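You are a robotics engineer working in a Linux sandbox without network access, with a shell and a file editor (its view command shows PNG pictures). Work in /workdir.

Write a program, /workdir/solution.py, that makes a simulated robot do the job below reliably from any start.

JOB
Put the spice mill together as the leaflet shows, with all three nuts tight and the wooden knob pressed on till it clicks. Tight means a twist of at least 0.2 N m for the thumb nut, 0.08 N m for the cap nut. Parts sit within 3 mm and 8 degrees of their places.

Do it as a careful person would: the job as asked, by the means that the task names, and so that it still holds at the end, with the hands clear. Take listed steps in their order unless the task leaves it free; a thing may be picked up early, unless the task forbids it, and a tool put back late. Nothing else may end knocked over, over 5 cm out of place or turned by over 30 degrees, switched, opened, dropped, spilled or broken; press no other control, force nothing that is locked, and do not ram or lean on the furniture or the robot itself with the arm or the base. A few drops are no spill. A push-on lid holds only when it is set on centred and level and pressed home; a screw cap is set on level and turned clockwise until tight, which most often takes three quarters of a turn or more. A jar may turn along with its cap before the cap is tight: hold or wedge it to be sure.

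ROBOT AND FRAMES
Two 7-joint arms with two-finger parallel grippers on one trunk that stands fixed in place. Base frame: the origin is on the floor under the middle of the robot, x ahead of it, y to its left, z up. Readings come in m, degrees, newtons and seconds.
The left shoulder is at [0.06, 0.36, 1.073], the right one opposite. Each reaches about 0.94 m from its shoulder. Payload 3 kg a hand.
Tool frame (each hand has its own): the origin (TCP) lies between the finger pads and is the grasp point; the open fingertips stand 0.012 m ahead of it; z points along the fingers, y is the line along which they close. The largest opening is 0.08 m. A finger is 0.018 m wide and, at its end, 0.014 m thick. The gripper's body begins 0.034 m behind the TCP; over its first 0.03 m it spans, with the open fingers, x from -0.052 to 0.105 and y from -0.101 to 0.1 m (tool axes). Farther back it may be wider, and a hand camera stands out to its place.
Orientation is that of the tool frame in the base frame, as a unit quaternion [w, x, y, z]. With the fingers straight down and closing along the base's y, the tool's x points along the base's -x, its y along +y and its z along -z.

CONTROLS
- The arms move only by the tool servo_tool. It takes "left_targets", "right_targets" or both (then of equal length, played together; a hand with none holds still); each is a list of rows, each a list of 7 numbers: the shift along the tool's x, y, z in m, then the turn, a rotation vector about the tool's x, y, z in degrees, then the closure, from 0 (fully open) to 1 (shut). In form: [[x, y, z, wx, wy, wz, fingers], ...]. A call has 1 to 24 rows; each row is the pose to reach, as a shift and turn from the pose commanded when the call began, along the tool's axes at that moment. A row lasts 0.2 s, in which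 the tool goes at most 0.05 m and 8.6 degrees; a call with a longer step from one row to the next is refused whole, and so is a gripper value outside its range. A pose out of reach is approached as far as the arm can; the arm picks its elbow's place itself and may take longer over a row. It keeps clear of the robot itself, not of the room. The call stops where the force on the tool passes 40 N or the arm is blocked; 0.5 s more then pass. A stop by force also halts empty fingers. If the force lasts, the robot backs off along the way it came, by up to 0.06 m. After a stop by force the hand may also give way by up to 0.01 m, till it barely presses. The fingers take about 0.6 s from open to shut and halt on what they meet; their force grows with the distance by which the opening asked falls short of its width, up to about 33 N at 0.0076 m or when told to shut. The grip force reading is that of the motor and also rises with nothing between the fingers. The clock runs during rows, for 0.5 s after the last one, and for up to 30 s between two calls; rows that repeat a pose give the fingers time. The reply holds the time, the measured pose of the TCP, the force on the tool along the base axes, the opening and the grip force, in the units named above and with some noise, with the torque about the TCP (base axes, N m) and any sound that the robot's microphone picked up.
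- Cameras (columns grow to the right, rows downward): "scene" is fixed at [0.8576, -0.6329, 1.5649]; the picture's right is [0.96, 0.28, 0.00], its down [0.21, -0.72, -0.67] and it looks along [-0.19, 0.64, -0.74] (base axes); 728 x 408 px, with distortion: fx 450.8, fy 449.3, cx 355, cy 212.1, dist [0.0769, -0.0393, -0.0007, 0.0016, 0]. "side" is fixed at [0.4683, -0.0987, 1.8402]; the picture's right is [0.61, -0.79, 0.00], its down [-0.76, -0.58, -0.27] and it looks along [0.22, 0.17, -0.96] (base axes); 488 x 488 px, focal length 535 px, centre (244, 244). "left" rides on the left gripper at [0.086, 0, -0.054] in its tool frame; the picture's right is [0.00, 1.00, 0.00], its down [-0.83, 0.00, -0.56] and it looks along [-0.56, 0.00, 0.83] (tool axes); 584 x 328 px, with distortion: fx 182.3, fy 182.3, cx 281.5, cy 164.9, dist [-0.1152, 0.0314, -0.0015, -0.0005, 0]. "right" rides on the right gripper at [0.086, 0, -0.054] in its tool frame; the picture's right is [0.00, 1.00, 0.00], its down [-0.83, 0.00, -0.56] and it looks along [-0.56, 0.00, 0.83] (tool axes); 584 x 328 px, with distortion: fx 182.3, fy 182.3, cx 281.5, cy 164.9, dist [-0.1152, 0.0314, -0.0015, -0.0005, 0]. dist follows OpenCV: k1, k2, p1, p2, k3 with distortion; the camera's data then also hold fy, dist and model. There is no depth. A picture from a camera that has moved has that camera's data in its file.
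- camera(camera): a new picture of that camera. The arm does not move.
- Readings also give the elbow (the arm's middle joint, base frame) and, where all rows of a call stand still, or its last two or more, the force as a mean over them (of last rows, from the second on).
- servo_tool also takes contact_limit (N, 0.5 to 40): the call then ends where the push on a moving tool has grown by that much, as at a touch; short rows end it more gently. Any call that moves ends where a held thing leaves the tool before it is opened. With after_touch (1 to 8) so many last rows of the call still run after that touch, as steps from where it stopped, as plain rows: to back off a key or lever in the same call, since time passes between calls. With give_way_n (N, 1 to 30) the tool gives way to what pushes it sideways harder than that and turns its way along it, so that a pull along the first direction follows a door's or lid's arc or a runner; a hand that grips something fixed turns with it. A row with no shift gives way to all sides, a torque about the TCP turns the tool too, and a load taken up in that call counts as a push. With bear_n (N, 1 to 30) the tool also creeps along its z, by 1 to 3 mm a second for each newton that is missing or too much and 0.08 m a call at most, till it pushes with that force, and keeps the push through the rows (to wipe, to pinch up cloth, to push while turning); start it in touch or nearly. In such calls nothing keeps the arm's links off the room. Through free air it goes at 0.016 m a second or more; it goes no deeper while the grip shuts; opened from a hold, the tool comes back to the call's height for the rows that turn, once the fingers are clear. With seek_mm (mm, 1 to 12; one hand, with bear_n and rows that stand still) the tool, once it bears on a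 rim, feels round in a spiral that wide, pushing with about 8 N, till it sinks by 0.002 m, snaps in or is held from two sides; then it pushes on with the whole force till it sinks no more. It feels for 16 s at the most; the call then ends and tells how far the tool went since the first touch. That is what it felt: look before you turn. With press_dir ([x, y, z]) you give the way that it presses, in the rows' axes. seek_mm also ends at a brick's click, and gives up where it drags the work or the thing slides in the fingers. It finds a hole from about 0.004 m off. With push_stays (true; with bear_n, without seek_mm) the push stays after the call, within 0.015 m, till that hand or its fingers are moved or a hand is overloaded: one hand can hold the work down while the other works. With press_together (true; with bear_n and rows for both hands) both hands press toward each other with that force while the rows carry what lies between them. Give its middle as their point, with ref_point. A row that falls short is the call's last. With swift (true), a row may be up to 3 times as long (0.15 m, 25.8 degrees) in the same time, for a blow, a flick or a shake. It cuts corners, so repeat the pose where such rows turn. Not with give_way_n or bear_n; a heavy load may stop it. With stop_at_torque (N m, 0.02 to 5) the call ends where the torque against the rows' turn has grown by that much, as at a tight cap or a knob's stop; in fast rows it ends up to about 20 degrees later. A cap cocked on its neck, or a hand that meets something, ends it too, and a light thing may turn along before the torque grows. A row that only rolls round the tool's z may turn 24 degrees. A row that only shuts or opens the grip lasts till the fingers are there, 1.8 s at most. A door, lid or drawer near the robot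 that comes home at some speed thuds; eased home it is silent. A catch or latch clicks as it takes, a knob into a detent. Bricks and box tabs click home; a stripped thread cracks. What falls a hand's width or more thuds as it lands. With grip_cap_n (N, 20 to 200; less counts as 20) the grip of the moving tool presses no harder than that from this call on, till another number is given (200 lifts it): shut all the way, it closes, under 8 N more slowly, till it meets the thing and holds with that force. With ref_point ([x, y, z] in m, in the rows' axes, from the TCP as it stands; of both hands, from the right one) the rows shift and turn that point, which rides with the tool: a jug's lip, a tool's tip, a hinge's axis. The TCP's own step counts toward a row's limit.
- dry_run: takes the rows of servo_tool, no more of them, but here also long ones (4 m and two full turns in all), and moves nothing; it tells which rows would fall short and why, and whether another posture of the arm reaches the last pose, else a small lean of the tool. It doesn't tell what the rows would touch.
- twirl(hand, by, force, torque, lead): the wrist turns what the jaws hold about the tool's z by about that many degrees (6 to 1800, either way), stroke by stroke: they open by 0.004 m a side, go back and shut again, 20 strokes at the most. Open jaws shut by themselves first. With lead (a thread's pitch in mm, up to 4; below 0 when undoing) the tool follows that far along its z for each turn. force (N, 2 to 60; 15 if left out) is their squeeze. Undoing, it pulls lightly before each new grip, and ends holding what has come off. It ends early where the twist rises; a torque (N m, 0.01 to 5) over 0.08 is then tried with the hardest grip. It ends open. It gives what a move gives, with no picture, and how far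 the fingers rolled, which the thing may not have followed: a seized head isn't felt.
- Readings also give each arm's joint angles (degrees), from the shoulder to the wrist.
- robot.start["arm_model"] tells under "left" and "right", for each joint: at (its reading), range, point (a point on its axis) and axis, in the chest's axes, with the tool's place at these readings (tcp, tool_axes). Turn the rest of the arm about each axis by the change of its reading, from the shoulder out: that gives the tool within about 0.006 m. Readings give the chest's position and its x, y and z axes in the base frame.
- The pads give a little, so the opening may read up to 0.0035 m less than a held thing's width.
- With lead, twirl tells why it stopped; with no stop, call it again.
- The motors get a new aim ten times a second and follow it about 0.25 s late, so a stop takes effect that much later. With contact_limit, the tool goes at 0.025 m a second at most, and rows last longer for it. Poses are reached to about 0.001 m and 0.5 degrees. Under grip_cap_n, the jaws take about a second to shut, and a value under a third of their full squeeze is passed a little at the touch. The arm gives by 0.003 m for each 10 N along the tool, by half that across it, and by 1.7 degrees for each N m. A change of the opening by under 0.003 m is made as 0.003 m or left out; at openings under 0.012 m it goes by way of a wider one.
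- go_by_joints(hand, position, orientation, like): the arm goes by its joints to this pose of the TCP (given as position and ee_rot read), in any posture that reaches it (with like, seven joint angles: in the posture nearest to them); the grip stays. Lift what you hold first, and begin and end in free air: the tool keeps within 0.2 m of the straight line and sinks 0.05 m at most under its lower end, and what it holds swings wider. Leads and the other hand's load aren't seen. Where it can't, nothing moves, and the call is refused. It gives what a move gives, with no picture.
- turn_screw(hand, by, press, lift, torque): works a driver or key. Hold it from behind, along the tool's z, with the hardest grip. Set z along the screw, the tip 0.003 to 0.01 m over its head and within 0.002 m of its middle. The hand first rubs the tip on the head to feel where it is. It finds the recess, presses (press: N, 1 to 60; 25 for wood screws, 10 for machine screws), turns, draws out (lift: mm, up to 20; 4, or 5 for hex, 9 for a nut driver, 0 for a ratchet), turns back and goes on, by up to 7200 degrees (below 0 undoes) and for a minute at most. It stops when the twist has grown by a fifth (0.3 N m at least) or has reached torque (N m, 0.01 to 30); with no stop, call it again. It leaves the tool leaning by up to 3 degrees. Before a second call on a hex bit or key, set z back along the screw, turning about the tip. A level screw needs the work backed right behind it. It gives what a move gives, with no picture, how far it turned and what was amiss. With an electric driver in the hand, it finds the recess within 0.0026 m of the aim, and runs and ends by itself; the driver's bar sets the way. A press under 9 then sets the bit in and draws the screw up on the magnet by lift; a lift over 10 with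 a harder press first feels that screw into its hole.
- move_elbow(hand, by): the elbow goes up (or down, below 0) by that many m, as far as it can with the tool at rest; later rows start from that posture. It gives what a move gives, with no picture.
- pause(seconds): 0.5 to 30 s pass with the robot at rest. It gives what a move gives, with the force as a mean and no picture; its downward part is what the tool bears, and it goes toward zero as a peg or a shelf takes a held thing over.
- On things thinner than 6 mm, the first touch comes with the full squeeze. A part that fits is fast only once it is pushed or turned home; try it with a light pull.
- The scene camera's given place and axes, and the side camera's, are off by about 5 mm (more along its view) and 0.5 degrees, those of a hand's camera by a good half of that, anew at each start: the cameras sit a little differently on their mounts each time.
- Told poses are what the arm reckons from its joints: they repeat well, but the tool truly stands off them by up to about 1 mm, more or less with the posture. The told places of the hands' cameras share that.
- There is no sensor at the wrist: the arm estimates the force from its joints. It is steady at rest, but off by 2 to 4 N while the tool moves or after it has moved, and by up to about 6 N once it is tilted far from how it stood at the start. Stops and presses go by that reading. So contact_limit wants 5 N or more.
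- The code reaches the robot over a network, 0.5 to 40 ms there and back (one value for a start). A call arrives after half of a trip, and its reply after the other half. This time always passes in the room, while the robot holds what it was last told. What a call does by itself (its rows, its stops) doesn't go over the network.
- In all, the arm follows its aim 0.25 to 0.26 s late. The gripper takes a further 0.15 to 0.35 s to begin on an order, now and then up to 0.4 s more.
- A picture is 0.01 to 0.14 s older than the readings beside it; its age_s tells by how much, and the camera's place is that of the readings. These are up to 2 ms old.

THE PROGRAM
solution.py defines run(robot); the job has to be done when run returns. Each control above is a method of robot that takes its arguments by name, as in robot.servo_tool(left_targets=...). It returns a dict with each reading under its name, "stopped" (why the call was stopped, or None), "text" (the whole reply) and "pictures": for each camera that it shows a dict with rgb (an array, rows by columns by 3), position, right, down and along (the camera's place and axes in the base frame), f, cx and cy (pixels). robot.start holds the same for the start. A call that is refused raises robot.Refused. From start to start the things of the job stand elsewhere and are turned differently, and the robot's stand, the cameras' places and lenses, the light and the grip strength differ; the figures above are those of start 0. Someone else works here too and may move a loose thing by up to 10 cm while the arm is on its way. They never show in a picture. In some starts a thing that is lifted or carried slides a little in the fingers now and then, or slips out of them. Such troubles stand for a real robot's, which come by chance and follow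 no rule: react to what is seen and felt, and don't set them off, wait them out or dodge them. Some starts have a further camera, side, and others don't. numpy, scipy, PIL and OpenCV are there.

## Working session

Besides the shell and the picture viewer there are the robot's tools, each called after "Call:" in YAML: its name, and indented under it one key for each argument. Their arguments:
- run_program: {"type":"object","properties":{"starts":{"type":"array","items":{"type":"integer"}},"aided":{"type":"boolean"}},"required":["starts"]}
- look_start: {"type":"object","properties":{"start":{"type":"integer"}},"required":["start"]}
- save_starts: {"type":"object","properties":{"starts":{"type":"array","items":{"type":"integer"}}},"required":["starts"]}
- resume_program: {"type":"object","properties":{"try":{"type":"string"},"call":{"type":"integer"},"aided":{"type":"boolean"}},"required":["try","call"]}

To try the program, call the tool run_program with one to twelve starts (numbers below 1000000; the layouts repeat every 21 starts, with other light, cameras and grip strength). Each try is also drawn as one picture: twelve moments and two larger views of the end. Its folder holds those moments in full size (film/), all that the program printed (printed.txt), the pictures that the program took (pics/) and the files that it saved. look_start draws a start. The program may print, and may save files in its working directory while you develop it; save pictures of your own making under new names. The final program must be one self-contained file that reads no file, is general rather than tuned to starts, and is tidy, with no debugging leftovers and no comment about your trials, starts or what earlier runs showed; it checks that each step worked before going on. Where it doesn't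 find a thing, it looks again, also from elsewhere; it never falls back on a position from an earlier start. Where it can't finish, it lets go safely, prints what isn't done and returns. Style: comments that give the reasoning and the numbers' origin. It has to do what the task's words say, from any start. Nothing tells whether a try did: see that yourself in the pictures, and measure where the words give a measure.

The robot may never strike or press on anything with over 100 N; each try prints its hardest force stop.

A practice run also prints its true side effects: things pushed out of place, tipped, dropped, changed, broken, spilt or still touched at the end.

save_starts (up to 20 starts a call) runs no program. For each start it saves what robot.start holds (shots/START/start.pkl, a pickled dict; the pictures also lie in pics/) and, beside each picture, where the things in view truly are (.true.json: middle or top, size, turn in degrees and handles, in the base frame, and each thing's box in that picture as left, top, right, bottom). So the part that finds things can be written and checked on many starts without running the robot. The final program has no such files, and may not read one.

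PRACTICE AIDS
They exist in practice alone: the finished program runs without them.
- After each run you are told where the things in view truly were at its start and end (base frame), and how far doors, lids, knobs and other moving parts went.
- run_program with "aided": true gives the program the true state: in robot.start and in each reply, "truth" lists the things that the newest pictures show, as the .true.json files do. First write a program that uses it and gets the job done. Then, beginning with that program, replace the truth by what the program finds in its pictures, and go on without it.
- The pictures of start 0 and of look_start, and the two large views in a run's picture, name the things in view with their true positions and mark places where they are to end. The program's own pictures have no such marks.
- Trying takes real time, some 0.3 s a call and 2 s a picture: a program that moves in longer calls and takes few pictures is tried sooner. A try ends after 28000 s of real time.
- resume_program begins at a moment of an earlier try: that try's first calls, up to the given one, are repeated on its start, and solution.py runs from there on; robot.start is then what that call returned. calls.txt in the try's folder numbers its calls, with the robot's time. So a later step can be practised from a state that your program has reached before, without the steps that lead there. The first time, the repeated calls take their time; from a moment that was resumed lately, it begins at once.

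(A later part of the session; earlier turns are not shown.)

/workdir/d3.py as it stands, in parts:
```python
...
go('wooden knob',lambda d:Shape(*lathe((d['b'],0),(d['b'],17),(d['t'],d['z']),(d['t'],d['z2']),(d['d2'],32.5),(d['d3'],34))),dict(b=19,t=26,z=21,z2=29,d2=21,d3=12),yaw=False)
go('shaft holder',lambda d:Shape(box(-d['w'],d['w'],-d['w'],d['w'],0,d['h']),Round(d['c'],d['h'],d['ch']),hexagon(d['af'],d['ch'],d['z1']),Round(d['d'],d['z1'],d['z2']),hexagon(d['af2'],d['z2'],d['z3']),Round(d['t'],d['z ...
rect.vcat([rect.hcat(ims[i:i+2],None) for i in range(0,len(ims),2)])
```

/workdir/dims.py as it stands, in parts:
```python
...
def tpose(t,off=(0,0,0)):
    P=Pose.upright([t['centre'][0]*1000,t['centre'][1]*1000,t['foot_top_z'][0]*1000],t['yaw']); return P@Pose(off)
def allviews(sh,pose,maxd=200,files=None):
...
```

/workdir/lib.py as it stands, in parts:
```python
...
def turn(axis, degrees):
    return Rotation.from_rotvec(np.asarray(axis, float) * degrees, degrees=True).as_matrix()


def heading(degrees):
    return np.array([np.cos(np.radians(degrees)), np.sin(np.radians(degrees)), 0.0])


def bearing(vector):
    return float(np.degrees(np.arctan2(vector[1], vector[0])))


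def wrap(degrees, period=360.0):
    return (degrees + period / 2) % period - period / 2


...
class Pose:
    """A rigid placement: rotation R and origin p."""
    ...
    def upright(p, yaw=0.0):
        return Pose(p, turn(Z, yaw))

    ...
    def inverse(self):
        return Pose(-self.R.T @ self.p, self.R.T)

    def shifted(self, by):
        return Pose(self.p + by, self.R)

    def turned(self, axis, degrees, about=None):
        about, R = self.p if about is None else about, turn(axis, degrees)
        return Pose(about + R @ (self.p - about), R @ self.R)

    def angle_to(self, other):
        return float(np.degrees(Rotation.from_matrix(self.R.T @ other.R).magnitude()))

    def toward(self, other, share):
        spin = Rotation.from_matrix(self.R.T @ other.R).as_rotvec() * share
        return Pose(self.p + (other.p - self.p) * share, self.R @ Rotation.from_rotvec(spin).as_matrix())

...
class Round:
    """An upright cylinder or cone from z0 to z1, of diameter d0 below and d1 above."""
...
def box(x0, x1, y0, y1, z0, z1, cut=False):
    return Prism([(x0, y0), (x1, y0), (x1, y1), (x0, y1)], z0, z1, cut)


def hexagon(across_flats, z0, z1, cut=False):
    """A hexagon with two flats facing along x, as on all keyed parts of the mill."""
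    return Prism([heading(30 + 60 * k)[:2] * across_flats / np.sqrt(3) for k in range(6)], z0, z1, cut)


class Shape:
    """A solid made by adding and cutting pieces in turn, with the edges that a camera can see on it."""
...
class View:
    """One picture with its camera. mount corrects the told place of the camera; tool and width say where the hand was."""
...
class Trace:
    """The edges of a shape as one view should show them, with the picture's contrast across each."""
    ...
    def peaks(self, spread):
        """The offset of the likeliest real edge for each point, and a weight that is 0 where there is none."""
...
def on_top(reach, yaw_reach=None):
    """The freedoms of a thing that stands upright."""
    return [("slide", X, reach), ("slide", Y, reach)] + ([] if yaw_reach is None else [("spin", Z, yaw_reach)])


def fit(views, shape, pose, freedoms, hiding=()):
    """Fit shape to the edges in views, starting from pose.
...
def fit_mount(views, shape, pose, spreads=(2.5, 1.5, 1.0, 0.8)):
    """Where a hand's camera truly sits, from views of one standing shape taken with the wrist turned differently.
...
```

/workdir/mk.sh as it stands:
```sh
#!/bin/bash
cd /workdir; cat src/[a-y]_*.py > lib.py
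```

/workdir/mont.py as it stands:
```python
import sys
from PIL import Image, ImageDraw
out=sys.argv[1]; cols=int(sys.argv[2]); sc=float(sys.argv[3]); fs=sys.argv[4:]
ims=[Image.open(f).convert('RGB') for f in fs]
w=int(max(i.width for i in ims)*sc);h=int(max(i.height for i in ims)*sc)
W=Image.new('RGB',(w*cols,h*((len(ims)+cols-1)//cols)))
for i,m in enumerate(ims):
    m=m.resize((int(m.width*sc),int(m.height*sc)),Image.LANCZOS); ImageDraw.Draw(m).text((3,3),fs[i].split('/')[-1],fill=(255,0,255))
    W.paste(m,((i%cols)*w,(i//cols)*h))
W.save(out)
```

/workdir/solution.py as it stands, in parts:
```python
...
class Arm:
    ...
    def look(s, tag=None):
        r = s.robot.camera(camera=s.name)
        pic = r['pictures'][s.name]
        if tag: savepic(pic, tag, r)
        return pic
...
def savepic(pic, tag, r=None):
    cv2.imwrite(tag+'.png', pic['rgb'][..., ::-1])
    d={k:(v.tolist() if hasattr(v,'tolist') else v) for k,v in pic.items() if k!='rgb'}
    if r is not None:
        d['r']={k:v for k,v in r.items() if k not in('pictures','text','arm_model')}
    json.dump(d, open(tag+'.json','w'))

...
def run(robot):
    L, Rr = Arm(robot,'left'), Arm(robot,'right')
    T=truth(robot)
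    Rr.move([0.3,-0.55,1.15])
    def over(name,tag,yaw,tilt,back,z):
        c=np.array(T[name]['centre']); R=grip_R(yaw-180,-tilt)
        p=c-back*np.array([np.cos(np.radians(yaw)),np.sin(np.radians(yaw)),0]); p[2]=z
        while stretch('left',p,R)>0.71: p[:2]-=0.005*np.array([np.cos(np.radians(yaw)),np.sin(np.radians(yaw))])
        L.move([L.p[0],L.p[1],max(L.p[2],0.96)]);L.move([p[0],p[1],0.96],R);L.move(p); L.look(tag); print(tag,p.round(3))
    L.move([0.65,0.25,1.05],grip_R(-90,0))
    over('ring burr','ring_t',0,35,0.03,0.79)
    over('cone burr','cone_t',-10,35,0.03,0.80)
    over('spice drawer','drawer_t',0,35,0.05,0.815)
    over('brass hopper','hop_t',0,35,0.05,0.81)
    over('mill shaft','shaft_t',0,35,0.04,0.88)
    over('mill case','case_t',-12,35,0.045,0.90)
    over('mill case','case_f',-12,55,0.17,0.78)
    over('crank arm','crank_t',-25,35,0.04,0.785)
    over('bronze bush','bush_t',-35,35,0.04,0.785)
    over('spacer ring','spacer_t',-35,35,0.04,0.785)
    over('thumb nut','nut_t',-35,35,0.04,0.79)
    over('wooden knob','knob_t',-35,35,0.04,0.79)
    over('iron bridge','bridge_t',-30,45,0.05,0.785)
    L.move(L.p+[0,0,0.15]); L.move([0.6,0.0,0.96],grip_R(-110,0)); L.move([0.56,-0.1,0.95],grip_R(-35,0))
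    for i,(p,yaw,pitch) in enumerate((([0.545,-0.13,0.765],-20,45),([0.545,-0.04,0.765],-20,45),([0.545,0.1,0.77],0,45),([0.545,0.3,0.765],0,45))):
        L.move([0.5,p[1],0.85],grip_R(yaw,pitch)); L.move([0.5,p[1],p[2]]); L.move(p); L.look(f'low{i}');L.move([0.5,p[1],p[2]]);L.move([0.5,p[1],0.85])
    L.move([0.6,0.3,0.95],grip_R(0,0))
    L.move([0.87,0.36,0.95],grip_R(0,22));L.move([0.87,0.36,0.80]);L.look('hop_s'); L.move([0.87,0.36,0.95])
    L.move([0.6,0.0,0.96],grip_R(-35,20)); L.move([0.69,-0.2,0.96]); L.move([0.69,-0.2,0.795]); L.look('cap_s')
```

```bash
cd /workdir; cat > src/b_models.py <<'E'


def lathe(*profile):
    """Pieces of a turned body from (diameter, height) pairs, bottom to top."""
    return [Round(d0, z0, z1, d1) for (d0, z0), (d1, z1) in zip(profile, profile[1:]) if z1 > z0]


def bore(diameter, z0, z1, top=None, at=(0, 0)):
    return Round(diameter, z0 - 0.01, z1 + 0.01, top, at, cut=True)


TABLE = 740.0
STUDS = (-50.0, 50.0)
CASE = Shape(box(-74.5, 74.5, -64.5, 64.5, 0, 14), box(-63, 63, -52, 52, 14, 84),
             box(-27.9, 27.9, -52.01, 40, 14, 52.6, cut=True), Round(62, 84, 93), hexagon(46.1, 84, 93.01, cut=True),
             bore(34, 60, 84), Round(16, 60, 80), bore(10, 60, 80),
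             *(Round(d, z0, z1, at=(x, 0)) for x in STUDS for d, z0, z1 in ((11.8, 84, 140), (5.6, 140, 160))), step=2)
HOLDER = Shape(box(-30, 30, -30, 30, 0, 26), bore(10, 7, 26), step=1.5)
SHAFT = Shape(Round(9.4, 0, 19), Round(16, 19, 23), hexagon(10, 23, 40.6), Round(9.4, 40.6, 110.5),
              hexagon(7.9, 110.5, 120.8), Round(5.6, 120.8, 130.5))
DRAWER = Shape(box(-25.9, 25.9, 0, 83, 0, 36), box(-22.9, 22.9, 3, 79.7, 3.8, 36.01, cut=True),
               box(-29.5, 29.5, -8.5, 0, 0, 43), step=2)
CONE = Shape(Round(29, 0, 24.4, 21.6), hexagon(10.6, -0.01, 24.41, cut=True), step=0.8)
RING = Shape(hexagon(44.6, 0, 21.3), bore(34.4, 0, 21.3, 33.3))
HOPPER = Shape(Round(59.6, 0, 12), Round(59.6, 12, 41.7, 82.3), bore(53.4, 12, 41.7, 76.1), bore(40.7, 0, 12), step=2)
BRIDGE = Shape(box(-62.8, 62.8, -13, 13, 0, 10), bore(17, 0, 10), *(bore(7.2, 0, 10, at=(x, 0)) for x in STUDS))
BUSH = Shape(Round(15.5, 0, 10), Round(23.8, 10, 20), bore(10.1, 0, 20))
NUT = Shape(Round(15.5, 0, 5), Round(26.8, 5, 15), bore(6.4, 0, 15))
SPACER = Shape(Round(27.8, 0, 12), bore(10.4, 0, 12))
CRANK = Shape(Round(25, 0, 10), box(0, 85, -6.5, 6.5, 0, 7.8), Round(19.7, 0, 10, at=(85, 0)),
              Round(5.9, 10, 26, at=(85, 0)), hexagon(8.8, -0.01, 10.01, cut=True))
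CAP = Shape(*lathe((26.2, 0), (26.2, 16), (21.6, 19.3), (10, 21)))
KNOB = Shape(*lathe((18.8, 0), (18.8, 17), (25.8, 21.5), (25.8, 30.5), (21, 32.5), (12, 34)))

FINGER = Shape(box(-9, 9, 0, 14.5, -9, 12), box(-10, 10, 2, 20, -22, -6), box(-11, 11, 6, 27, -36, -18), step=3)
PALM = Shape(box(-20, 20, -101, 101, -60, -34), step=8)
CAMERA = Pose([86, 0, -54], np.c_[[0, 1, 0], [-0.8271, 0, -0.5621], [-0.5621, 0, 0.8271]])


def hand_pieces(width):
    return [(PALM, Pose()), (FINGER, Pose(Y * width / 2)), (FINGER, Pose.upright(-Y * width / 2, 180))]
E
cat > src/d_arm.py <<'E'


def pointing(toward, tilt=0.0, roll=0.0):
    """The tool's axes with its camera side toward a bearing, and the fingers tilted from straight down that way."""
    return turn(Z, toward) @ turn(Y, -tilt) @ np.diag([1.0, -1.0, -1.0]) @ turn(X, roll)


def stretch(shoulder, pose):
    """How far the wrist must be from the shoulder: it lies 207 mm behind the TCP and 88 mm off the tool's axis."""
    arm = pose.p - pose.R[:, 2] * 207 - shoulder
    along = arm @ pose.R[:, 2]
    return float(np.hypot(along, np.sqrt(max(arm @ arm - along ** 2, 0)) - 88))


class Arm:
    """One arm. Every move is planned from the measured pose, so errors don't add up."""

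    def __init__(self, robot, name):
        self.robot, self.name, self.side = robot, name, 1 if name == "left" else -1
        self.shoulder = np.array([60.0, 360.0 * self.side, 1073.0])
        self.reply, self.mount = robot.start, Pose()
        self.closure = 1.0 if self.squeeze > 8 else float(np.clip(1 - self.width / 80, 0, 1))

    def read(self, key):
        return self.reply[f"{self.name}_{key}"]

    @property
    def pose(self):
        w, x, y, z = self.read("ee_rot")
        return Pose(np.array(self.read("position")) * 1000, Rotation.from_quat([x, y, z, w]).as_matrix())

    @property
    def width(self):
        return self.read("gripper_width") * 1000

    @property
    def squeeze(self):
        return self.read("grasp_force")

    @property
    def force(self):
        return np.array(self.reply.get(f"{self.name}_mean force", self.read("wrist_force")))

    def rows(self, poses, closure=None):
        here = self.pose.inverse()
        return [[*map(float, step.p / 1000), *map(float, Rotation.from_matrix(step.R).as_rotvec(degrees=True)),
                 float(self.closure if closure is None else closure)] for step in (here @ pose for pose in poses)]

    def servo(self, rows, **options):
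        self.reply = self.robot.servo_tool(**{f"{self.name}_targets": rows}, **options)
        self.closure = rows[-1][6]
        return not self.reply["stopped"] and not any("out of reach" in key for key in self.reply)

    def play(self, poses, **options):
        """Follow poses; False if the arm was stopped or fell short."""
        return all(self.servo(self.rows(poses[i:i + 24]), **options) for i in range(0, len(poses), 24))

    def winding(self, pose):
        """The bearing of the tool's x, counted so that the wrist's dead zone is never crossed."""
        middle = 115 * self.side
        return middle + wrap(bearing(pose.R[:, 1]) + 90 - middle)

    def between(self, a, b, step=35.0, swing=7.0):
        """Poses from a to b, the TCP in a straight line and the wrist turning the way that it can."""
        spin = self.winding(b) - self.winding(a)
        unspun = b.turned(Z, -spin)
        count = int(max(1, np.ceil(np.linalg.norm(b.p - a.p) / step), np.ceil(np.hypot(spin, a.angle_to(unspun)) / swing)))
        return [a.toward(unspun, k / count).turned(Z, spin * k / count) for k in range(1, count + 1)]

    def move(self, *goals, step=35.0, swing=7.0, **options):
        stations = [self.pose, *goals]
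        return self.play([p for a, b in zip(stations, goals) for p in self.between(a, b, step, swing)], **options)

    def settle(self, goal, within=0.25):
        """Go to goal, and take up what the servo leaves over."""
        for _ in range(3):
            if np.linalg.norm(self.pose.p - goal.p) < within and self.pose.angle_to(goal) < 0.3:
                break
            self.move(goal)

    def fingers(self, width, **options):
        self.servo([[0.0] * 6 + [float(np.clip(1 - width / 80, 0, 1))]], **options)

    def look(self):
        picture = self.robot.camera(camera=self.name)["pictures"][self.name]
        return View(picture, self.mount, self.pose, self.width)
E
./mk.sh
cat > xb.py <<'E'

# ---------- dev helpers ----------
import json, pickle
NAMES={'mill case':('case',CASE,(0,0,0)),'spice drawer':('drawer',DRAWER,(0,-28,0)),'mill shaft':('shaft',SHAFT,(0,0,0)),'cone burr':('cone',CONE,(0,0,0)),'ring burr':('ring',RING,(0,0,0)),
 'brass hopper':('hopper',HOPPER,(0,0,0)),'iron bridge':('bridge',BRIDGE,(0,0,0)),'bronze bush':('bush',BUSH,(0,0,0)),'spacer ring':('spacer',SPACER,(0,0,0)),'crank arm':('crank',CRANK,(-42,0,0)),
 'thumb nut':('nut',NUT,(0,0,0)),'cap nut':('cap',CAP,(0,0,0)),'wooden knob':('knob',KNOB,(0,0,0)),'shaft holder':('holder',HOLDER,(0,0,0))}
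SH={v[0]:v[1] for v in NAMES.values()}; SH['nut2']=NUT
def truth(r):
    T={}
    for t in r.get('truth') or []:
        if t['name'] in NAMES:
            n,_,off=NAMES[t['name']]
            P=Pose.upright([t['centre'][0]*1000,t['centre'][1]*1000,t['foot_top_z'][0]*1000],t['yaw'])@Pose(off); P.tilt=t['tilt']; P.top=t['foot_top_z'][1]*1000
            T[n+'2' if n in T else n]=P
    return T
def show(P): return f"{P.p.round(2)} yaw {P.yaw:.1f} lean {P.lean:.1f}"
def scene(robot,*names):
    T=truth(robot.camera(camera='scene'))
    for n in names:
        if n in T: print('   truth',n,show(T[n]),'tilt',T[n].tilt,'top',T[n].top, '| in case',(T['case'].inverse()@T[n]).p.round(1),round(wrap(T[n].yaw-T['case'].yaw)))
        else: print('   truth',n,'unseen')
    return T
def report(a,tag=''):
    r=a.reply
    print(f"[{tag}] t={r['t']:.1f} p={a.pose.p.round(2)} F={a.force.round(1)} M={np.round(a.read('moment'),3)} w={a.width:.2f} g={a.squeeze} stop={r['stopped']}",
      {k:v for k,v in r.items() if not k.startswith(('left_','right_','chest')) and k not in('t','text','stopped','pictures','truth','arm_model') and 'allow a turn' not in k})
def overlay(v,items,name,s=3):
    im=cv2.resize(v.rgb.astype(np.uint8),None,fx=s,fy=s,interpolation=cv2.INTER_CUBIC)
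    for sh,pose in items:
        t=Trace(v,sh,pose,3,[i for i in items if i[0] is not sh])
        if len(t.points)==0: continue
        f,w=t.peaks(1.0)
        for (a,b),k in zip((t.pixels+0.5)*s-0.5,w*(abs(f)<1)): cv2.circle(im,(int(round(a)),int(round(b))),1,(0,255,0) if k>0.2 else (255,0,255),-1)
    cv2.imwrite(name+'.png',im[...,::-1])
def keep(v,name):
    pickle.dump({k:(dict(p=x.p,R=x.R) if isinstance(x,Pose) else x) for k,x in v.__dict__.items() if k!='smooth'}|{'rgb':v.rgb.astype(np.uint8)},open(name+'.pkl','wb'))
def travel(a,goal,z=1000):
    here=a.pose
    ok=a.move(Pose([*here.p[:2],max(z,here.p[2])],here.R),Pose([*goal.p[:2],max(z,goal.p[2])],goal.R),goal)
    if not ok: report(a,'travel failed')
    return ok
def eye_pose(target,dist,toward,tilt):
    R=pointing(toward,tilt); return Pose(target-R@(CAMERA.p+CAMERA.R[:,2]*dist),R)
def calibrate(a,case):
    out=bearing(case.p-a.shoulder); V=[]
    for toward,tilt,dist in((out+180*a.side,0,200),(out+90*a.side,0,200),(out,20,210),(out,45,190)):
        P=eye_pose(case([0,0,100]),dist,toward,tilt)
        while stretch(a.shoulder,P)>700: P.p-=heading(out)*5
        travel(a,P,980); V.append(a.look())
    A=[];b=[]
    for v in V:
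        p,q=fit([v],CASE,case,on_top(10)+[('slide',Z,10)]); print('  cal',(p.p-case.p).round(1),round(q,2))
        A.append(np.c_[np.eye(3),-v.told.R]); b.append(p.p)
    x=np.linalg.lstsq(np.vstack(A),np.concatenate(b),rcond=None)[0]; print('  linear',x.round(1))
    for v in V: v.camera=v.told@Pose(x[3:])
    a.mount,case,q=fit_mount(V,CASE,Pose(x[:3],case.R))
    print('  mount',a.mount.p.round(2),Rotation.from_matrix(a.mount.R).as_rotvec(degrees=True).round(2),show(case),q)
    return case
E
cat > x1.py <<'E'
def run(robot):
    L,R=Arm(robot,'left'),Arm(robot,'right'); T=truth(robot.start)
    R.move(Pose([400,-450,1100],R.pose.R)); 
    case=calibrate(L,T['case'])
    # shaft
    out=bearing(T['shaft'].p-L.shoulder)
    G=Pose(T['shaft']([0,0,85])-heading(out)*2,pointing(out,35))
    L.fingers(40)
    travel(L,G.shifted(Z*15-heading(out)*45)); report(L,'pre')
    v=L.look(); both=Shape(*HOLDER.pieces,*[p for p in SHAFT.pieces])
    holder,q=fit([v],HOLDER,T['holder'],on_top(4,3),[(SHAFT,T['shaft'])]); print('holder',show(holder),q)
    shaft,q=fit([v],SHAFT,holder.shifted(Z*7),on_top(1),[(HOLDER,holder)]); print('shaft',show(shaft),q)
    overlay(v,[(HOLDER,holder),(SHAFT,shaft)],'o_shaft')
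    G=Pose(shaft([0,0,85])-heading(out)*1,pointing(out,35))
    L.move(G.shifted(-heading(out)*45)); L.move(G,contact_limit=6); report(L,'at'); L.settle(G); report(L,'settled')
    L.fingers(0); report(L,'shut')
    held=L.pose.inverse()@shaft
    L.move(L.pose.shifted(Z*25),step=5); report(L,'lift'); L.move(L.pose.shifted(Z*100))
    v=L.look(); p,q=fit([v],SHAFT,L.pose@held,[('slide',heading(out),2),('spin',L.pose.R[:,1],3,L.pose.p)]); print('inhand',show(p),show(L.pose@held),q); overlay(v,[(SHAFT,p)],'o_held')
    scene(robot,'shaft')
    yaw=case.yaw+wrap(shaft.yaw-case.yaw,60)
    seat=Pose.upright(case([0,0,61]),case.yaw); seat=min((seat.turned(Z,60*k) for k in range(6)),key=lambda s:abs(wrap(L.winding(s@held.inverse())+5)))
    G=seat@held.inverse(); print('toward',L.winding(G))
    travel(L,G.shifted(Z*40),1010); L.settle(G.shifted(Z*36)); report(L,'hover')
    v=L.look(); c2,q=fit([v],CASE,case,on_top(2,0)+[('slide',Z,0)],[(SHAFT,L.pose@held)]); print('case',show(c2),q)
    p,q=fit([v],SHAFT,L.pose@held,[('slide',L.pose.R[:,1],1),('slide',heading(L.winding(G)),1),('spin',L.pose.R[:,1],2,L.pose.p)],[(CASE,c2)]); print('inhand',show(p),show(L.pose@held),q)
    overlay(v,[(CASE,c2),(SHAFT,p)],'o_hover')
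    G=G.shifted((c2.p-case.p)*[1,1,0])
    L.settle(G.shifted(Z*24)); report(L,'above')
    L.move(G.shifted(-Z*3),step=2,contact_limit=6); report(L,'down'); print('left over',(L.pose.p-G.p).round(2))
    L.servo([[0]*6+[L.closure]]*3); report(L,'still')
    scene(robot,'shaft'); L.look()
E
cat lib.py xb.py x1.py > solution.py
```

```text
(no output)
```

Call:
run_program:
  starts: [0]
  aided: true

```text
start 0: the program ran to its end; ended at 40 s after 32 calls; force stops 0; side effects: mill shaft is still touched; picture: runs/008_start0/film.png
truly, at the start (base frame, m): mill case middle [0.765, 0.087, 0.82], turned -102.0 degrees; spice drawer middle [0.656, 0.23, 0.761], turned -90.0 degrees; mill shaft middle [0.779, 0.236, 0.813], turned -80.0 degrees; cone burr middle [0.688, 0.297, 0.752], turned -55.0 degrees; ring burr middle [0.688, 0.372, 0.75], turned -98.0 degrees; brass hopper middle [0.918, 0.339, 0.761], turned -116.0 degrees; iron bridge middle [0.839, -0.101, 0.745], turned -103.0 degrees; bronze bush middle [0.666, -0.091, 0.75], turned -62.0 degrees; spacer ring middle [0.76, -0.121, 0.746], turned -114.0 degrees; crank arm middle [0.63, -0.004, 0.753], turned -90.0 degrees; thumb nut middle [0.715, -0.176, 0.748], turned -83.0 degrees; thumb nut middle [0.772, -0.304, 0.748], turned -67.0 degrees; cap nut middle [0.745, -0.24, 0.751], turned -75.0 degrees; wooden knob middle [0.597, -0.163, 0.757], turned -93.0 degrees; shaft holder middle [0.779, 0.236, 0.753], turned -80.0 degrees
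truly, at the end (base frame, m): mill case middle [0.765, 0.087, 0.82], turned -102.0 degrees; spice drawer middle [0.656, 0.23, 0.761], turned -90.0 degrees; mill shaft middle [0.765, 0.087, 0.883], turned -102.0 degrees; cone burr middle [0.688, 0.297, 0.752], turned -55.0 degrees; ring burr middle [0.688, 0.372, 0.75], turned -98.0 degrees; brass hopper middle [0.918, 0.339, 0.761], turned -116.0 degrees; iron bridge middle [0.839, -0.101, 0.745], turned -103.0 degrees; bronze bush middle [0.666, -0.091, 0.75], turned -62.0 degrees; spacer ring middle [0.76, -0.121, 0.746], turned -114.0 degrees; crank arm middle [0.63, -0.004, 0.753], turned -90.0 degrees; thumb nut middle [0.715, -0.176, 0.748], turned -83.0 degrees; thumb nut middle [0.772, -0.304, 0.748], turned -67.0 degrees; cap nut middle [0.745, -0.24, 0.751], turned -75.0 degrees; wooden knob middle [0.597, -0.163, 0.757], turned -93.0 degrees; shaft holder middle [0.778, 0.236, 0.753], turned -80.0 degrees; mill leaflet middle [1.01, -0.021, 0.873], turned -84.0 degrees
  cal [-4.2  1.2  3.7] 0.91
  cal [0.8 3.7 3.5] 0.87
  cal [ 2.6 -0.9  5.1] 0.88
  cal [-0.5 -0.3  6. ] 0.94
  linear [7.647e+02 8.670e+01 7.396e+02 2.000e-01 1.200e+00 5.900e+00]
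  mount [0.97 1.06 6.  ] [-0.01 -0.22  0.16] [764.7   86.72 739.42] yaw -102.3 lean 0.0 0.9155659675598145
[pre] t=21.3 p=[733.1 243.3 847.8] F=[ 0.7  0.1 -0.3] M=[-0.09  0.18 -0.25] w=40.00 g=0.1 stop=None {}
holder [778.96 236.52 740.  ] yaw -79.8 lean 0.0 0.9845884442329407
shaft [777.99 236.26 747.  ] yaw -79.8 lean 0.0 0.8299142122268677
[at] t=24.6 p=[776.8 237.1 831.9] F=[ 1.2 -0.8  1. ] M=[-0.07  0.38 -0.21] w=40.00 g=0.0 stop=None {}
[settled] t=26.8 p=[777.7 236.7 832.9] F=[ 0.6 -1.6  0.1] M=[ 0.08  0.29 -0.28] w=40.00 g=0.0 stop=None {}
[shut] t=28.1 p=[777.7 236.9 832.9] F=[ 0.9 -0.5 -0.1] M=[ 0.    0.35 -0.31] w=9.00 g=33.6 stop=None {}
[lift] t=29.6 p=[777.1 237.3 857.8] F=[ 1.8 -2.  -1. ] M=[ 0.2   0.33 -0.36] w=9.00 g=32.9 stop=None {}
inhand [778.3  236.02 871.5 ] yaw -79.8 lean 0.2 [777.49 236.16 871.5 ] yaw -79.8 lean 0.0 0.4231024980545044
   truth shaft [778. 237. 871.] yaw -80.0 lean 0.0 tilt 0 top 1002.0 | in case [-149.4  -18.5  131. ] 22
toward -32.45661116229874
[hover] t=35.9 p=[764.7  87.6 922.9] F=[ 0.8 -1.6 -0.2] M=[ 0.21  0.3  -0.11] w=9.00 g=32.9 stop=None {}
case [764.82  86.87 739.52] yaw -102.2 lean 0.0 0.9339044690132141
inhand [766.77  86.36 837.02] yaw -102.3 lean 0.9 [765.53  86.42 837.01] yaw -102.3 lean 0.6 0.7165860533714294
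[above] t=36.9 p=[764.7  87.7 910.4] F=[ 1.8 -0.1 -1. ] M=[ 0.05  0.3  -0.32] w=9.00 g=32.9 stop=None {}
[down] t=38.6 p=[764.5  87.4 903.2] F=[ 2.2 -0.5 -1.2] M=[ 0.09  0.12 -0.28] w=9.00 g=32.9 stop=stopped in row 6 (left hand): the force on the tool changed by as much as was asked; the commanded pose now lies on the row's line, as far along as the tool got {'stopped in row 6 (left hand)': "the force on the tool changed by as much as was asked; the commanded pose now lies on the row's line, as far along as the tool got"}
left over [-0.3  -0.17 16.88]
[still] t=39.7 p=[764.4  87.4 903.2] F=[ 2.2 -0.9 -1.8] M=[ 0.03  0.11 -0.28] w=9.00 g=33.3 stop=None {}
   truth shaft [765.  87. 817.] yaw -102.0 lean 0.0 tilt 0 top 949.0 | in case [ 0.  0. 77.] 0
```

```bash
cd /workdir; ls runs/008_start0 runs/008_start0/pics; cat runs/008_start0/calls.txt; python3 mont.py tmp/m.png 2 0.55 runs/008_start0/o_*.png runs/008_start0/pics/$(ls runs/008_start0/pics | grep left.png | tail -1)
```

```text
runs/008_start0:
calls.txt
film
film.png
o_held.png
o_hover.png
o_shaft.png
pics
printed.txt
solution.py

runs/008_start0/pics:
000_left.json
000_left.png
000_right.json
000_right.png
000_scene.json
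000_scene.png
000_side.json
000_side.png
003_left.json
003_left.png
006_left.json
006_left.png
008_left.json
008_left.png
011_left.json
011_left.png
015_left.json
015_left.png
025_left.json
025_left.png
026_scene.json
026_scene.png
031_left.json
031_left.png
036_scene.json
036_scene.png
037_left.json
037_left.png
1 2.4 s servo_tool
2 4.5 s servo_tool
3 4.5 s camera
4 8.0 s servo_tool
5 8.0 s camera
6 11.7 s servo_tool
7 11.7 s camera
8 14.7 s servo_tool
9 14.7 s camera
10 18.3 s servo_tool
11 21.3 s servo_tool
12 21.3 s camera
13 22.3 s servo_tool
14 24.6 s servo_tool
15 25.3 s servo_tool
16 26.1 s servo_tool
17 26.8 s servo_tool
18 28.1 s servo_tool
19 29.6 s servo_tool
20 30.9 s servo_tool
21 30.9 s camera
22 31.0 s camera
23 33.7 s servo_tool
24 34.5 s servo_tool
25 35.2 s servo_tool
26 35.9 s servo_tool
27 35.9 s camera
28 36.9 s servo_tool
29 38.6 s servo_tool
30 39.7 s servo_tool
31 39.7 s camera
32 39.7 s camera
```

View /workdir/tmp/m.png

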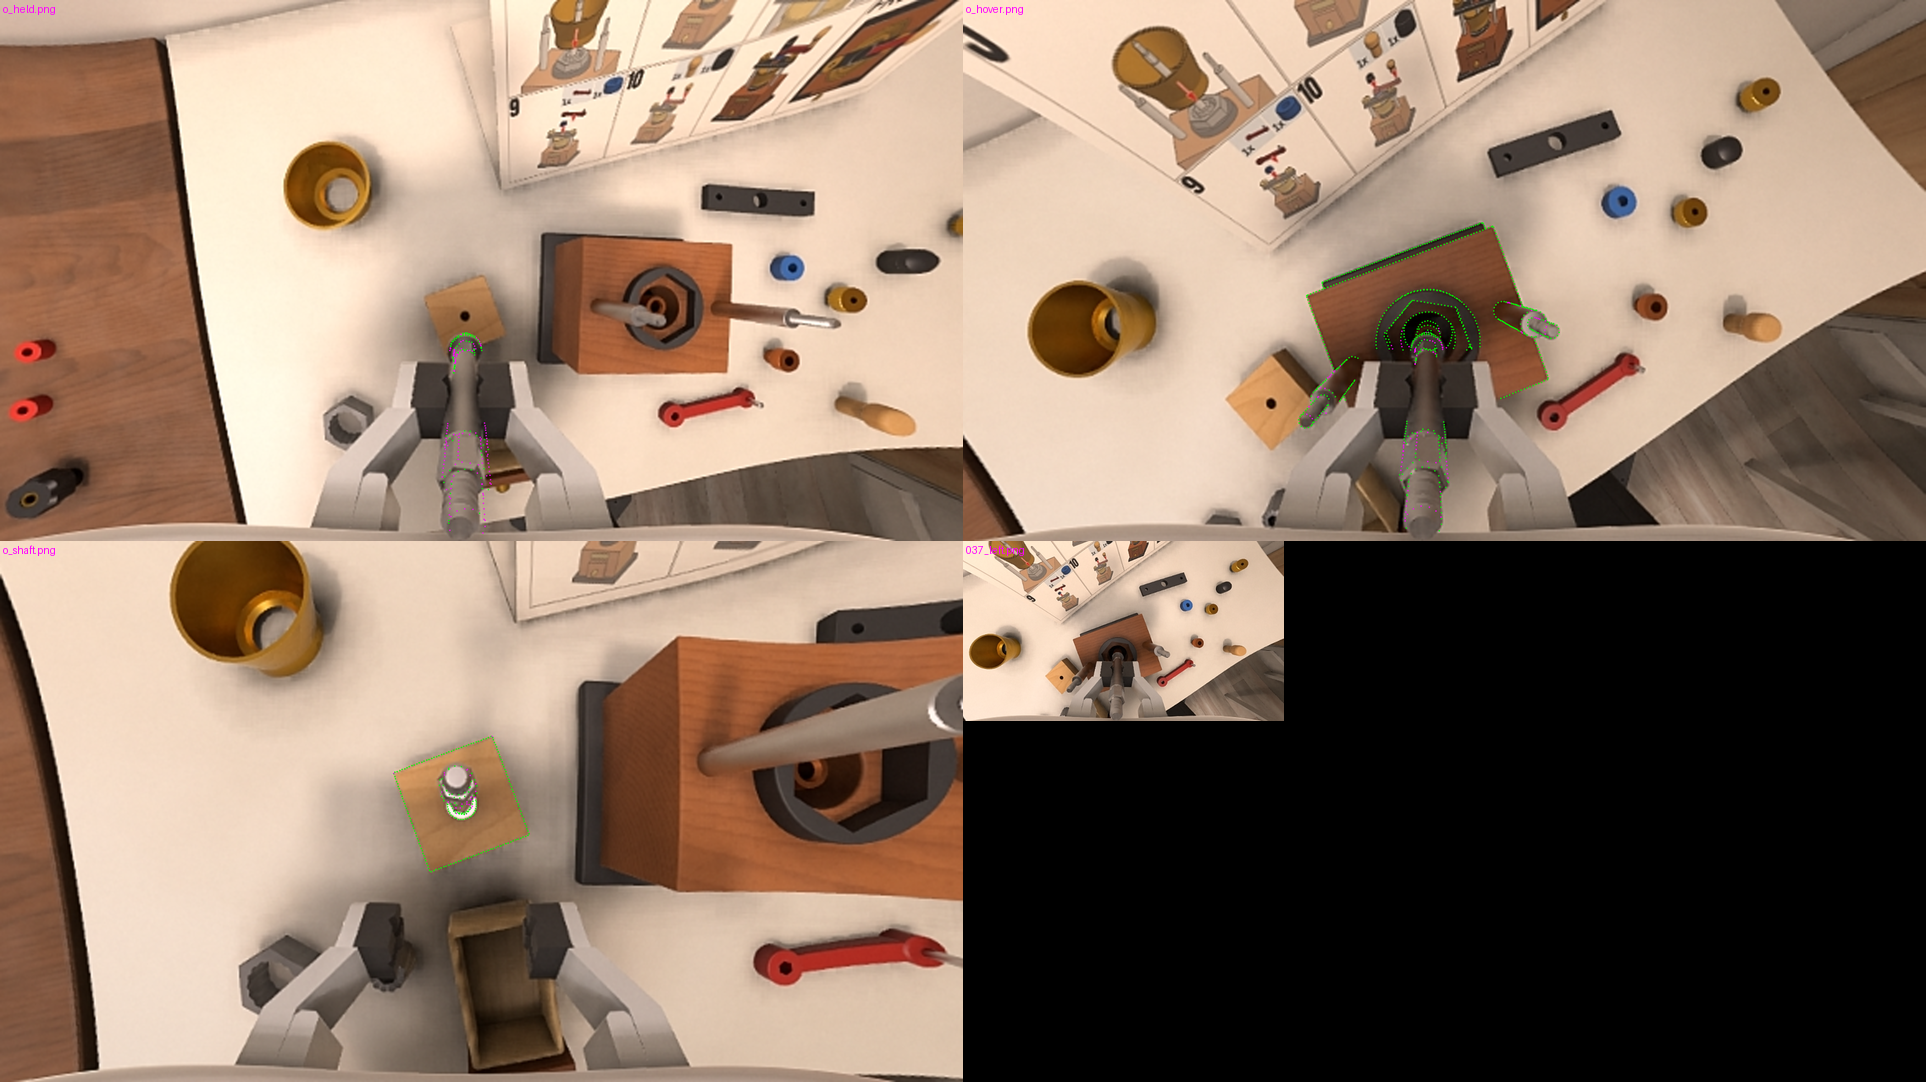

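```bash
cd /workdir; cat >> xb.py <<'E'
def mountx(x): return Pose(x[:3],Rotation.from_rotvec(x[3:6],degrees=True).as_matrix())
ML0=mountx([0.97,1.06,6.0,-0.01,-0.22,0.16]); CASE0=Pose.upright([764.75,86.8,739.5],-102.25)
def still(a,n=3,**kw): return a.servo([[0]*6+[a.closure]]*n,**kw)
def down_dir(a): return [float(x) for x in a.pose.R.T@-Z]
E
cat > x2.py <<'E'
def run(robot):
    L,R=Arm(robot,'left'),Arm(robot,'right'); L.mount=ML0
    report(L,'start')
    for i in range(3):
        L.move(L.pose.shifted(-Z*1)); still(L); report(L,'1mm')
    L.move(L.pose.shifted(Z*3)); still(L); report(L,'up')
    still(L,3,bear_n=8,press_dir=down_dir(L),seek_mm=3); report(L,'seek'); print(L.reply['text'])
    scene(robot,'shaft')
    still(L,6,bear_n=8,press_dir=down_dir(L)); report(L,'bear'); print(L.reply['text'])
    scene(robot,'shaft')
    L.fingers(30); scene(robot,'shaft'); report(L,'open')
    L.move(L.pose.shifted(Z*10-heading(-32)*40)); scene(robot,'shaft'); L.look()
    for d in (X,-X,Y,Z,-Z):
        for i in range(5):
            L.servo([[*(L.pose.R.T@d*0.0002),0,0,0,L.closure]]); print(d,L.pose.p,L.read('ee_rot'))
    for i in range(4): still(L,1); print(L.pose.p)
    for i in range(2): robot.pause(seconds=2); still(L,1); print(L.pose.p)
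E
cat lib.py xb.py x2.py > solution.py
```

```text
(no output)
```

Call:
resume_program:
  try: "runs/008_start0"
  call: 30
  aided: true

```text
start 0: the program ran to its end; ended at 96 s after 50 calls; force stops 0; side effects: none; picture: runs/009_start0/film.png
truly, at the start (base frame, m): mill case middle [0.765, 0.087, 0.82], turned -102.0 degrees; spice drawer middle [0.656, 0.23, 0.761], turned -90.0 degrees; mill shaft middle [0.779, 0.236, 0.813], turned -80.0 degrees; cone burr middle [0.688, 0.297, 0.752], turned -55.0 degrees; ring burr middle [0.688, 0.372, 0.75], turned -98.0 degrees; brass hopper middle [0.918, 0.339, 0.761], turned -116.0 degrees; iron bridge middle [0.839, -0.101, 0.745], turned -103.0 degrees; bronze bush middle [0.666, -0.091, 0.75], turned -62.0 degrees; spacer ring middle [0.76, -0.121, 0.746], turned -114.0 degrees; crank arm middle [0.63, -0.004, 0.753], turned -90.0 degrees; thumb nut middle [0.715, -0.176, 0.748], turned -83.0 degrees; thumb nut middle [0.772, -0.304, 0.748], turned -67.0 degrees; cap nut middle [0.745, -0.24, 0.751], turned -75.0 degrees; wooden knob middle [0.597, -0.163, 0.757], turned -93.0 degrees; shaft holder middle [0.779, 0.236, 0.753], turned -80.0 degrees
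truly, at the end (base frame, m): mill case middle [0.765, 0.087, 0.82], turned -102.0 degrees; spice drawer middle [0.656, 0.23, 0.761], turned -90.0 degrees; mill shaft middle [0.765, 0.087, 0.866], turned -87.0 degrees; cone burr middle [0.688, 0.297, 0.752], turned -55.0 degrees; ring burr middle [0.688, 0.372, 0.75], turned -98.0 degrees; brass hopper middle [0.918, 0.339, 0.761], turned -116.0 degrees; iron bridge middle [0.839, -0.101, 0.745], turned -103.0 degrees; bronze bush middle [0.666, -0.091, 0.75], turned -62.0 degrees; spacer ring middle [0.76, -0.121, 0.746], turned -114.0 degrees; crank arm middle [0.63, -0.004, 0.753], turned -90.0 degrees; thumb nut middle [0.715, -0.176, 0.748], turned -83.0 degrees; thumb nut middle [0.772, -0.304, 0.748], turned -67.0 degrees; cap nut middle [0.745, -0.24, 0.751], turned -75.0 degrees; wooden knob middle [0.597, -0.163, 0.757], turned -93.0 degrees; shaft holder middle [0.778, 0.236, 0.753], turned -80.0 degrees; mill leaflet middle [1.01, -0.021, 0.873], turned -84.0 degrees
wrist_force: [1.3, -0.4, -0.4]
right_mean force: [1.31, -0.45, -0.32]
right_moment: [0.13, 0.14, -0.24]
right_gripper_width: 0.0799
right_grasp_force: 0.1
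right_joint angles: [0.2, -37.9, -13.1, 148.8, -8.7, 68.4, -6.9]
right_elbow: [-0.07, -0.3791, 1.372]
left joints allow a turn about the tool's z of: [60.0, -360.0]
chest position: [-0.0001, 0.0001, 1.0731]
chest axes: [[1.0, 0.0, 0.0002], [0.0, 1.0, 0.0], [-0.0002, 0.0, 1.0]]
   truth shaft [763.  87. 800.] yaw -87.0 lean 0.0 tilt 1 top 931.0 | in case [ 0.4 -2.  60. ] 15
   truth shaft [765.  87. 800.] yaw -87.0 lean 0.0 tilt 0 top 931.0 | in case [ 0.  0. 60.] 15
[open] t=68.4 p=[761.7  87.4 884.7] F=[ 2.5 -1.2 -1.2] M=[ 0.15  0.3  -0.28] w=30.10 g=0.2 stop=None {}
   truth shaft [765.  87. 800.] yaw -87.0 lean 0.0 tilt 0 top 931.0 | in case [ 0.  0. 60.] 15
[1. 0. 0.] [725.7 108.4 889.6] [0.085, 0.916, -0.266, 0.288]
[1. 0. 0.] [725.7 108.4 889.5] [0.085, 0.916, -0.266, 0.288]
[1. 0. 0.] [726.7 108.2 889.5] [0.085, 0.916, -0.266, 0.288]
[1. 0. 0.] [726.7 108.2 889.6] [0.085, 0.916, -0.266, 0.288]
[1. 0. 0.] [726.8 108.3 889.6] [0.085, 0.916, -0.266, 0.288]
[-1. -0. -0.] [726.7 108.2 889.6] [0.085, 0.916, -0.266, 0.288]
[-1. -0. -0.] [726.7 108.2 889.6] [0.085, 0.916, -0.266, 0.288]
[-1. -0. -0.] [726.7 108.2 889.6] [0.085, 0.916, -0.266, 0.288]
[-1. -0. -0.] [725.7 108.3 889.7] [0.085, 0.916, -0.267, 0.288]
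[-1. -0. -0.] [725.7 108.3 889.6] [0.085, 0.916, -0.266, 0.288]
[0. 1. 0.] [725.7 108.3 889.5] [0.085, 0.916, -0.266, 0.288]
[0. 1. 0.] [725.7 108.3 889.6] [0.085, 0.916, -0.266, 0.288]
[0. 1. 0.] [725.7 108.3 889.6] [0.085, 0.916, -0.266, 0.288]
[0. 1. 0.] [725.4 108.8 889.6] [0.085, 0.916, -0.267, 0.288]
[0. 1. 0.] [725.3 108.9 889.5] [0.085, 0.916, -0.266, 0.288]
[0. 0. 1.] [725.3 108.8 889.5] [0.085, 0.916, -0.266, 0.288]
[0. 0. 1.] [725.3 108.8 889.5] [0.085, 0.916, -0.266, 0.288]
[0. 0. 1.] [725.3 109.  890.8] [0.085, 0.916, -0.266, 0.288]
[0. 0. 1.] [725.3 108.9 890.7] [0.085, 0.916, -0.266, 0.288]
[0. 0. 1.] [725.3 108.9 890.7] [0.085, 0.916, -0.266, 0.288]
[-0. -0. -1.] [725.3 108.9 890.7] [0.085, 0.916, -0.266, 0.288]
[-0. -0. -1.] [725.3 108.9 890.7] [0.085, 0.916, -0.266, 0.288]
[-0. -0. -1.] [725.3 108.9 890.7] [0.085, 0.916, -0.266, 0.288]
[-0. -0. -1.] [725.3 109.  889.7] [0.085, 0.916, -0.266, 0.288]
[-0. -0. -1.] [725.3 108.9 889.9] [0.085, 0.916, -0.266, 0.288]
[725.3 108.9 889.9]
[725.3 108.9 889.8]
[725.3 108.9 889.8]
[725.3 108.9 889.8]
[725.3 108.9 889.8]
[725.3 108.9 889.8]
```

```bash
cd /workdir; grep -v '^right_\|^chest\|^left_\(joint\|elbow\|ee\|grip\|grasp\)' runs/009_start0/printed.txt | head -50
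```

```text
[start] t=39.7 p=[764.6  87.2 903.1] F=[ 2.2 -0.9 -1.8] M=[ 0.03  0.11 -0.28] w=9.00 g=32.7 stop=None {}
[1mm] t=41.5 p=[764.4  87.4 901.9] F=[ 2.2 -0.1 -0.9] M=[ 0.04  0.23 -0.23] w=9.00 g=32.5 stop=None {}
[1mm] t=43.4 p=[764.3  87.4 900.8] F=[ 2.1  0.1 -0.8] M=[ 0.02  0.2  -0.22] w=9.00 g=32.7 stop=None {}
[1mm] t=45.2 p=[764.3  87.5 900.3] F=[ 2.2  0.1 -0.7] M=[ 0.    0.2  -0.23] w=9.00 g=33.0 stop=None {}
[up] t=47.0 p=[764.6  87.5 903.4] F=[ 1.2 -0.3 -1.2] M=[-0.01  0.15 -0.25] w=9.00 g=33.0 stop=None {}
[seek] t=65.1 p=[762.   87.3 884.7] F=[ 1.  -0.7  6.7] M=[ 0.23  0.1  -0.32] w=9.00 g=33.2 stop=None {'the left tool went since the first touch': [-0.0026, -0.0004, -0.0009]}
t: 65.1
left_position: [0.762, 0.0873, 0.8847]
left_wrist_force: [7.1, -1.5, 5.9]
left_mean force: [1.01, -0.71, 6.73]
left_moment: [0.23, 0.1, -0.32]
left joints allow a turn about the tool's z of: [60.0, -360.0]
the left tool went since the first touch: [-0.0026, -0.0004, -0.0009]
   truth shaft [764.  86. 800.] yaw -88.0 lean 0.0 tilt 1 top 931.0 | in case [ 1.2 -0.8 60. ] 14
[bear] t=66.8 p=[761.7  87.4 884.7] F=[5.2 0.6 7.2] M=[ 0.24  0.06 -0.31] w=9.00 g=33.2 stop=None {}
t: 66.8
left_position: [0.7617, 0.0874, 0.8847]
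left_wrist_force: [5.2, 0.6, 7.7]
left_mean force: [5.21, 0.65, 7.23]
left_moment: [0.24, 0.06, -0.31]
left joints allow a turn about the tool's z of: [60.0, -360.0]
   truth shaft [763.  87. 800.] yaw -87.0 lean 0.0 tilt 1 top 931.0 | in case [ 0.4 -2.  60. ] 15
   truth shaft [765.  87. 800.] yaw -87.0 lean 0.0 tilt 0 top 931.0 | in case [ 0.  0. 60.] 15
[open] t=68.4 p=[761.7  87.4 884.7] F=[ 2.5 -1.2 -1.2] M=[ 0.15  0.3  -0.28] w=30.10 g=0.2 stop=None {}
   truth shaft [765.  87. 800.] yaw -87.0 lean 0.0 tilt 0 top 931.0 | in case [ 0.  0. 60.] 15
[1. 0. 0.] [725.7 108.4 889.6] [0.085, 0.916, -0.266, 0.288]
[1. 0. 0.] [725.7 108.4 889.5] [0.085, 0.916, -0.266, 0.288]
[1. 0. 0.] [726.7 108.2 889.5] [0.085, 0.916, -0.266, 0.288]
[1. 0. 0.] [726.7 108.2 889.6] [0.085, 0.916, -0.266, 0.288]
[1. 0. 0.] [726.8 108.3 889.6] [0.085, 0.916, -0.266, 0.288]
[-1. -0. -0.] [726.7 108.2 889.6] [0.085, 0.916, -0.266, 0.288]
[-1. -0. -0.] [726.7 108.2 889.6] [0.085, 0.916, -0.266, 0.288]
[-1. -0. -0.] [726.7 108.2 889.6] [0.085, 0.916, -0.266, 0.288]
[-1. -0. -0.] [725.7 108.3 889.7] [0.085, 0.916, -0.267, 0.288]
[-1. -0. -0.] [725.7 108.3 889.6] [0.085, 0.916, -0.266, 0.288]
[0. 1. 0.] [725.7 108.3 889.5] [0.085, 0.916, -0.266, 0.288]
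[0. 1. 0.] [725.7 108.3 889.6] [0.085, 0.916, -0.266, 0.288]
[0. 1. 0.] [725.7 108.3 889.6] [0.085, 0.916, -0.266, 0.288]
[0. 1. 0.] [725.4 108.8 889.6] [0.085, 0.916, -0.267, 0.288]
[0. 1. 0.] [725.3 108.9 889.5] [0.085, 0.916, -0.266, 0.288]
[0. 0. 1.] [725.3 108.8 889.5] [0.085, 0.916, -0.266, 0.288]
[0. 0. 1.] [725.3 108.8 889.5] [0.085, 0.916, -0.266, 0.288]
[0. 0. 1.] [725.3 109.  890.8] [0.085, 0.916, -0.266, 0.288]
[0. 0. 1.] [725.3 108.9 890.7] [0.085, 0.916, -0.266, 0.288]
[0. 0. 1.] [725.3 108.9 890.7] [0.085, 0.916, -0.266, 0.288]
[-0. -0. -1.] [725.3 108.9 890.7] [0.085, 0.916, -0.266, 0.288]
[-0. -0. -1.] [725.3 108.9 890.7] [0.085, 0.916, -0.266, 0.288]
[-0. -0. -1.] [725.3 108.9 890.7] [0.085, 0.916, -0.266, 0.288]
[-0. -0. -1.] [725.3 109.  889.7] [0.085, 0.916, -0.266, 0.288]
[-0. -0. -1.] [725.3 108.9 889.9] [0.085, 0.916, -0.266, 0.288]
```

```bash
cd /workdir; cat > x3.py <<'E'
def run(robot):
    L,R=Arm(robot,'left'),Arm(robot,'right'); L.mount=ML0
    def row(d): return [*(L.pose.R.T@np.array(d,float)/1000),0,0,0,L.closure]
    p0=L.pose.p
    for d in (X,Y,Z):
      print('axis',d)
      for i in range(10):
        L.servo([row(Z*5),row(d*0.2)]); print((L.pose.p-p0).round(1),L.reply['left_joint angles'])
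    print('with side detours')
    for i in range(10):
        L.servo([row([4,4,4]),row(-X*0.2),row(-X*0.2)]); print((L.pose.p-p0).round(1),L.reply['left_joint angles'])
    print('same goal, varied detours')
    rng=np.random.default_rng(0)
    for i in range(10):
        d=rng.normal(size=3)*8
        L.servo([row(d),row(X*0)]); print((L.pose.p-p0).round(1),d.round(),L.reply['left_joint angles'])
E
cat lib.py xb.py x3.py > solution.py; tail -3 runs/009_start0/calls.txt; sed -n 38,46p runs/009_start0/calls.txt
```

```text
78 93.2 s servo_tool
79 95.7 s pause
80 96.4 s servo_tool
38 47.0 s servo_tool
39 65.1 s servo_tool
40 65.1 s camera
41 66.8 s servo_tool
42 66.8 s camera
43 68.4 s servo_tool
44 68.4 s camera
45 69.3 s servo_tool
46 69.3 s camera
```

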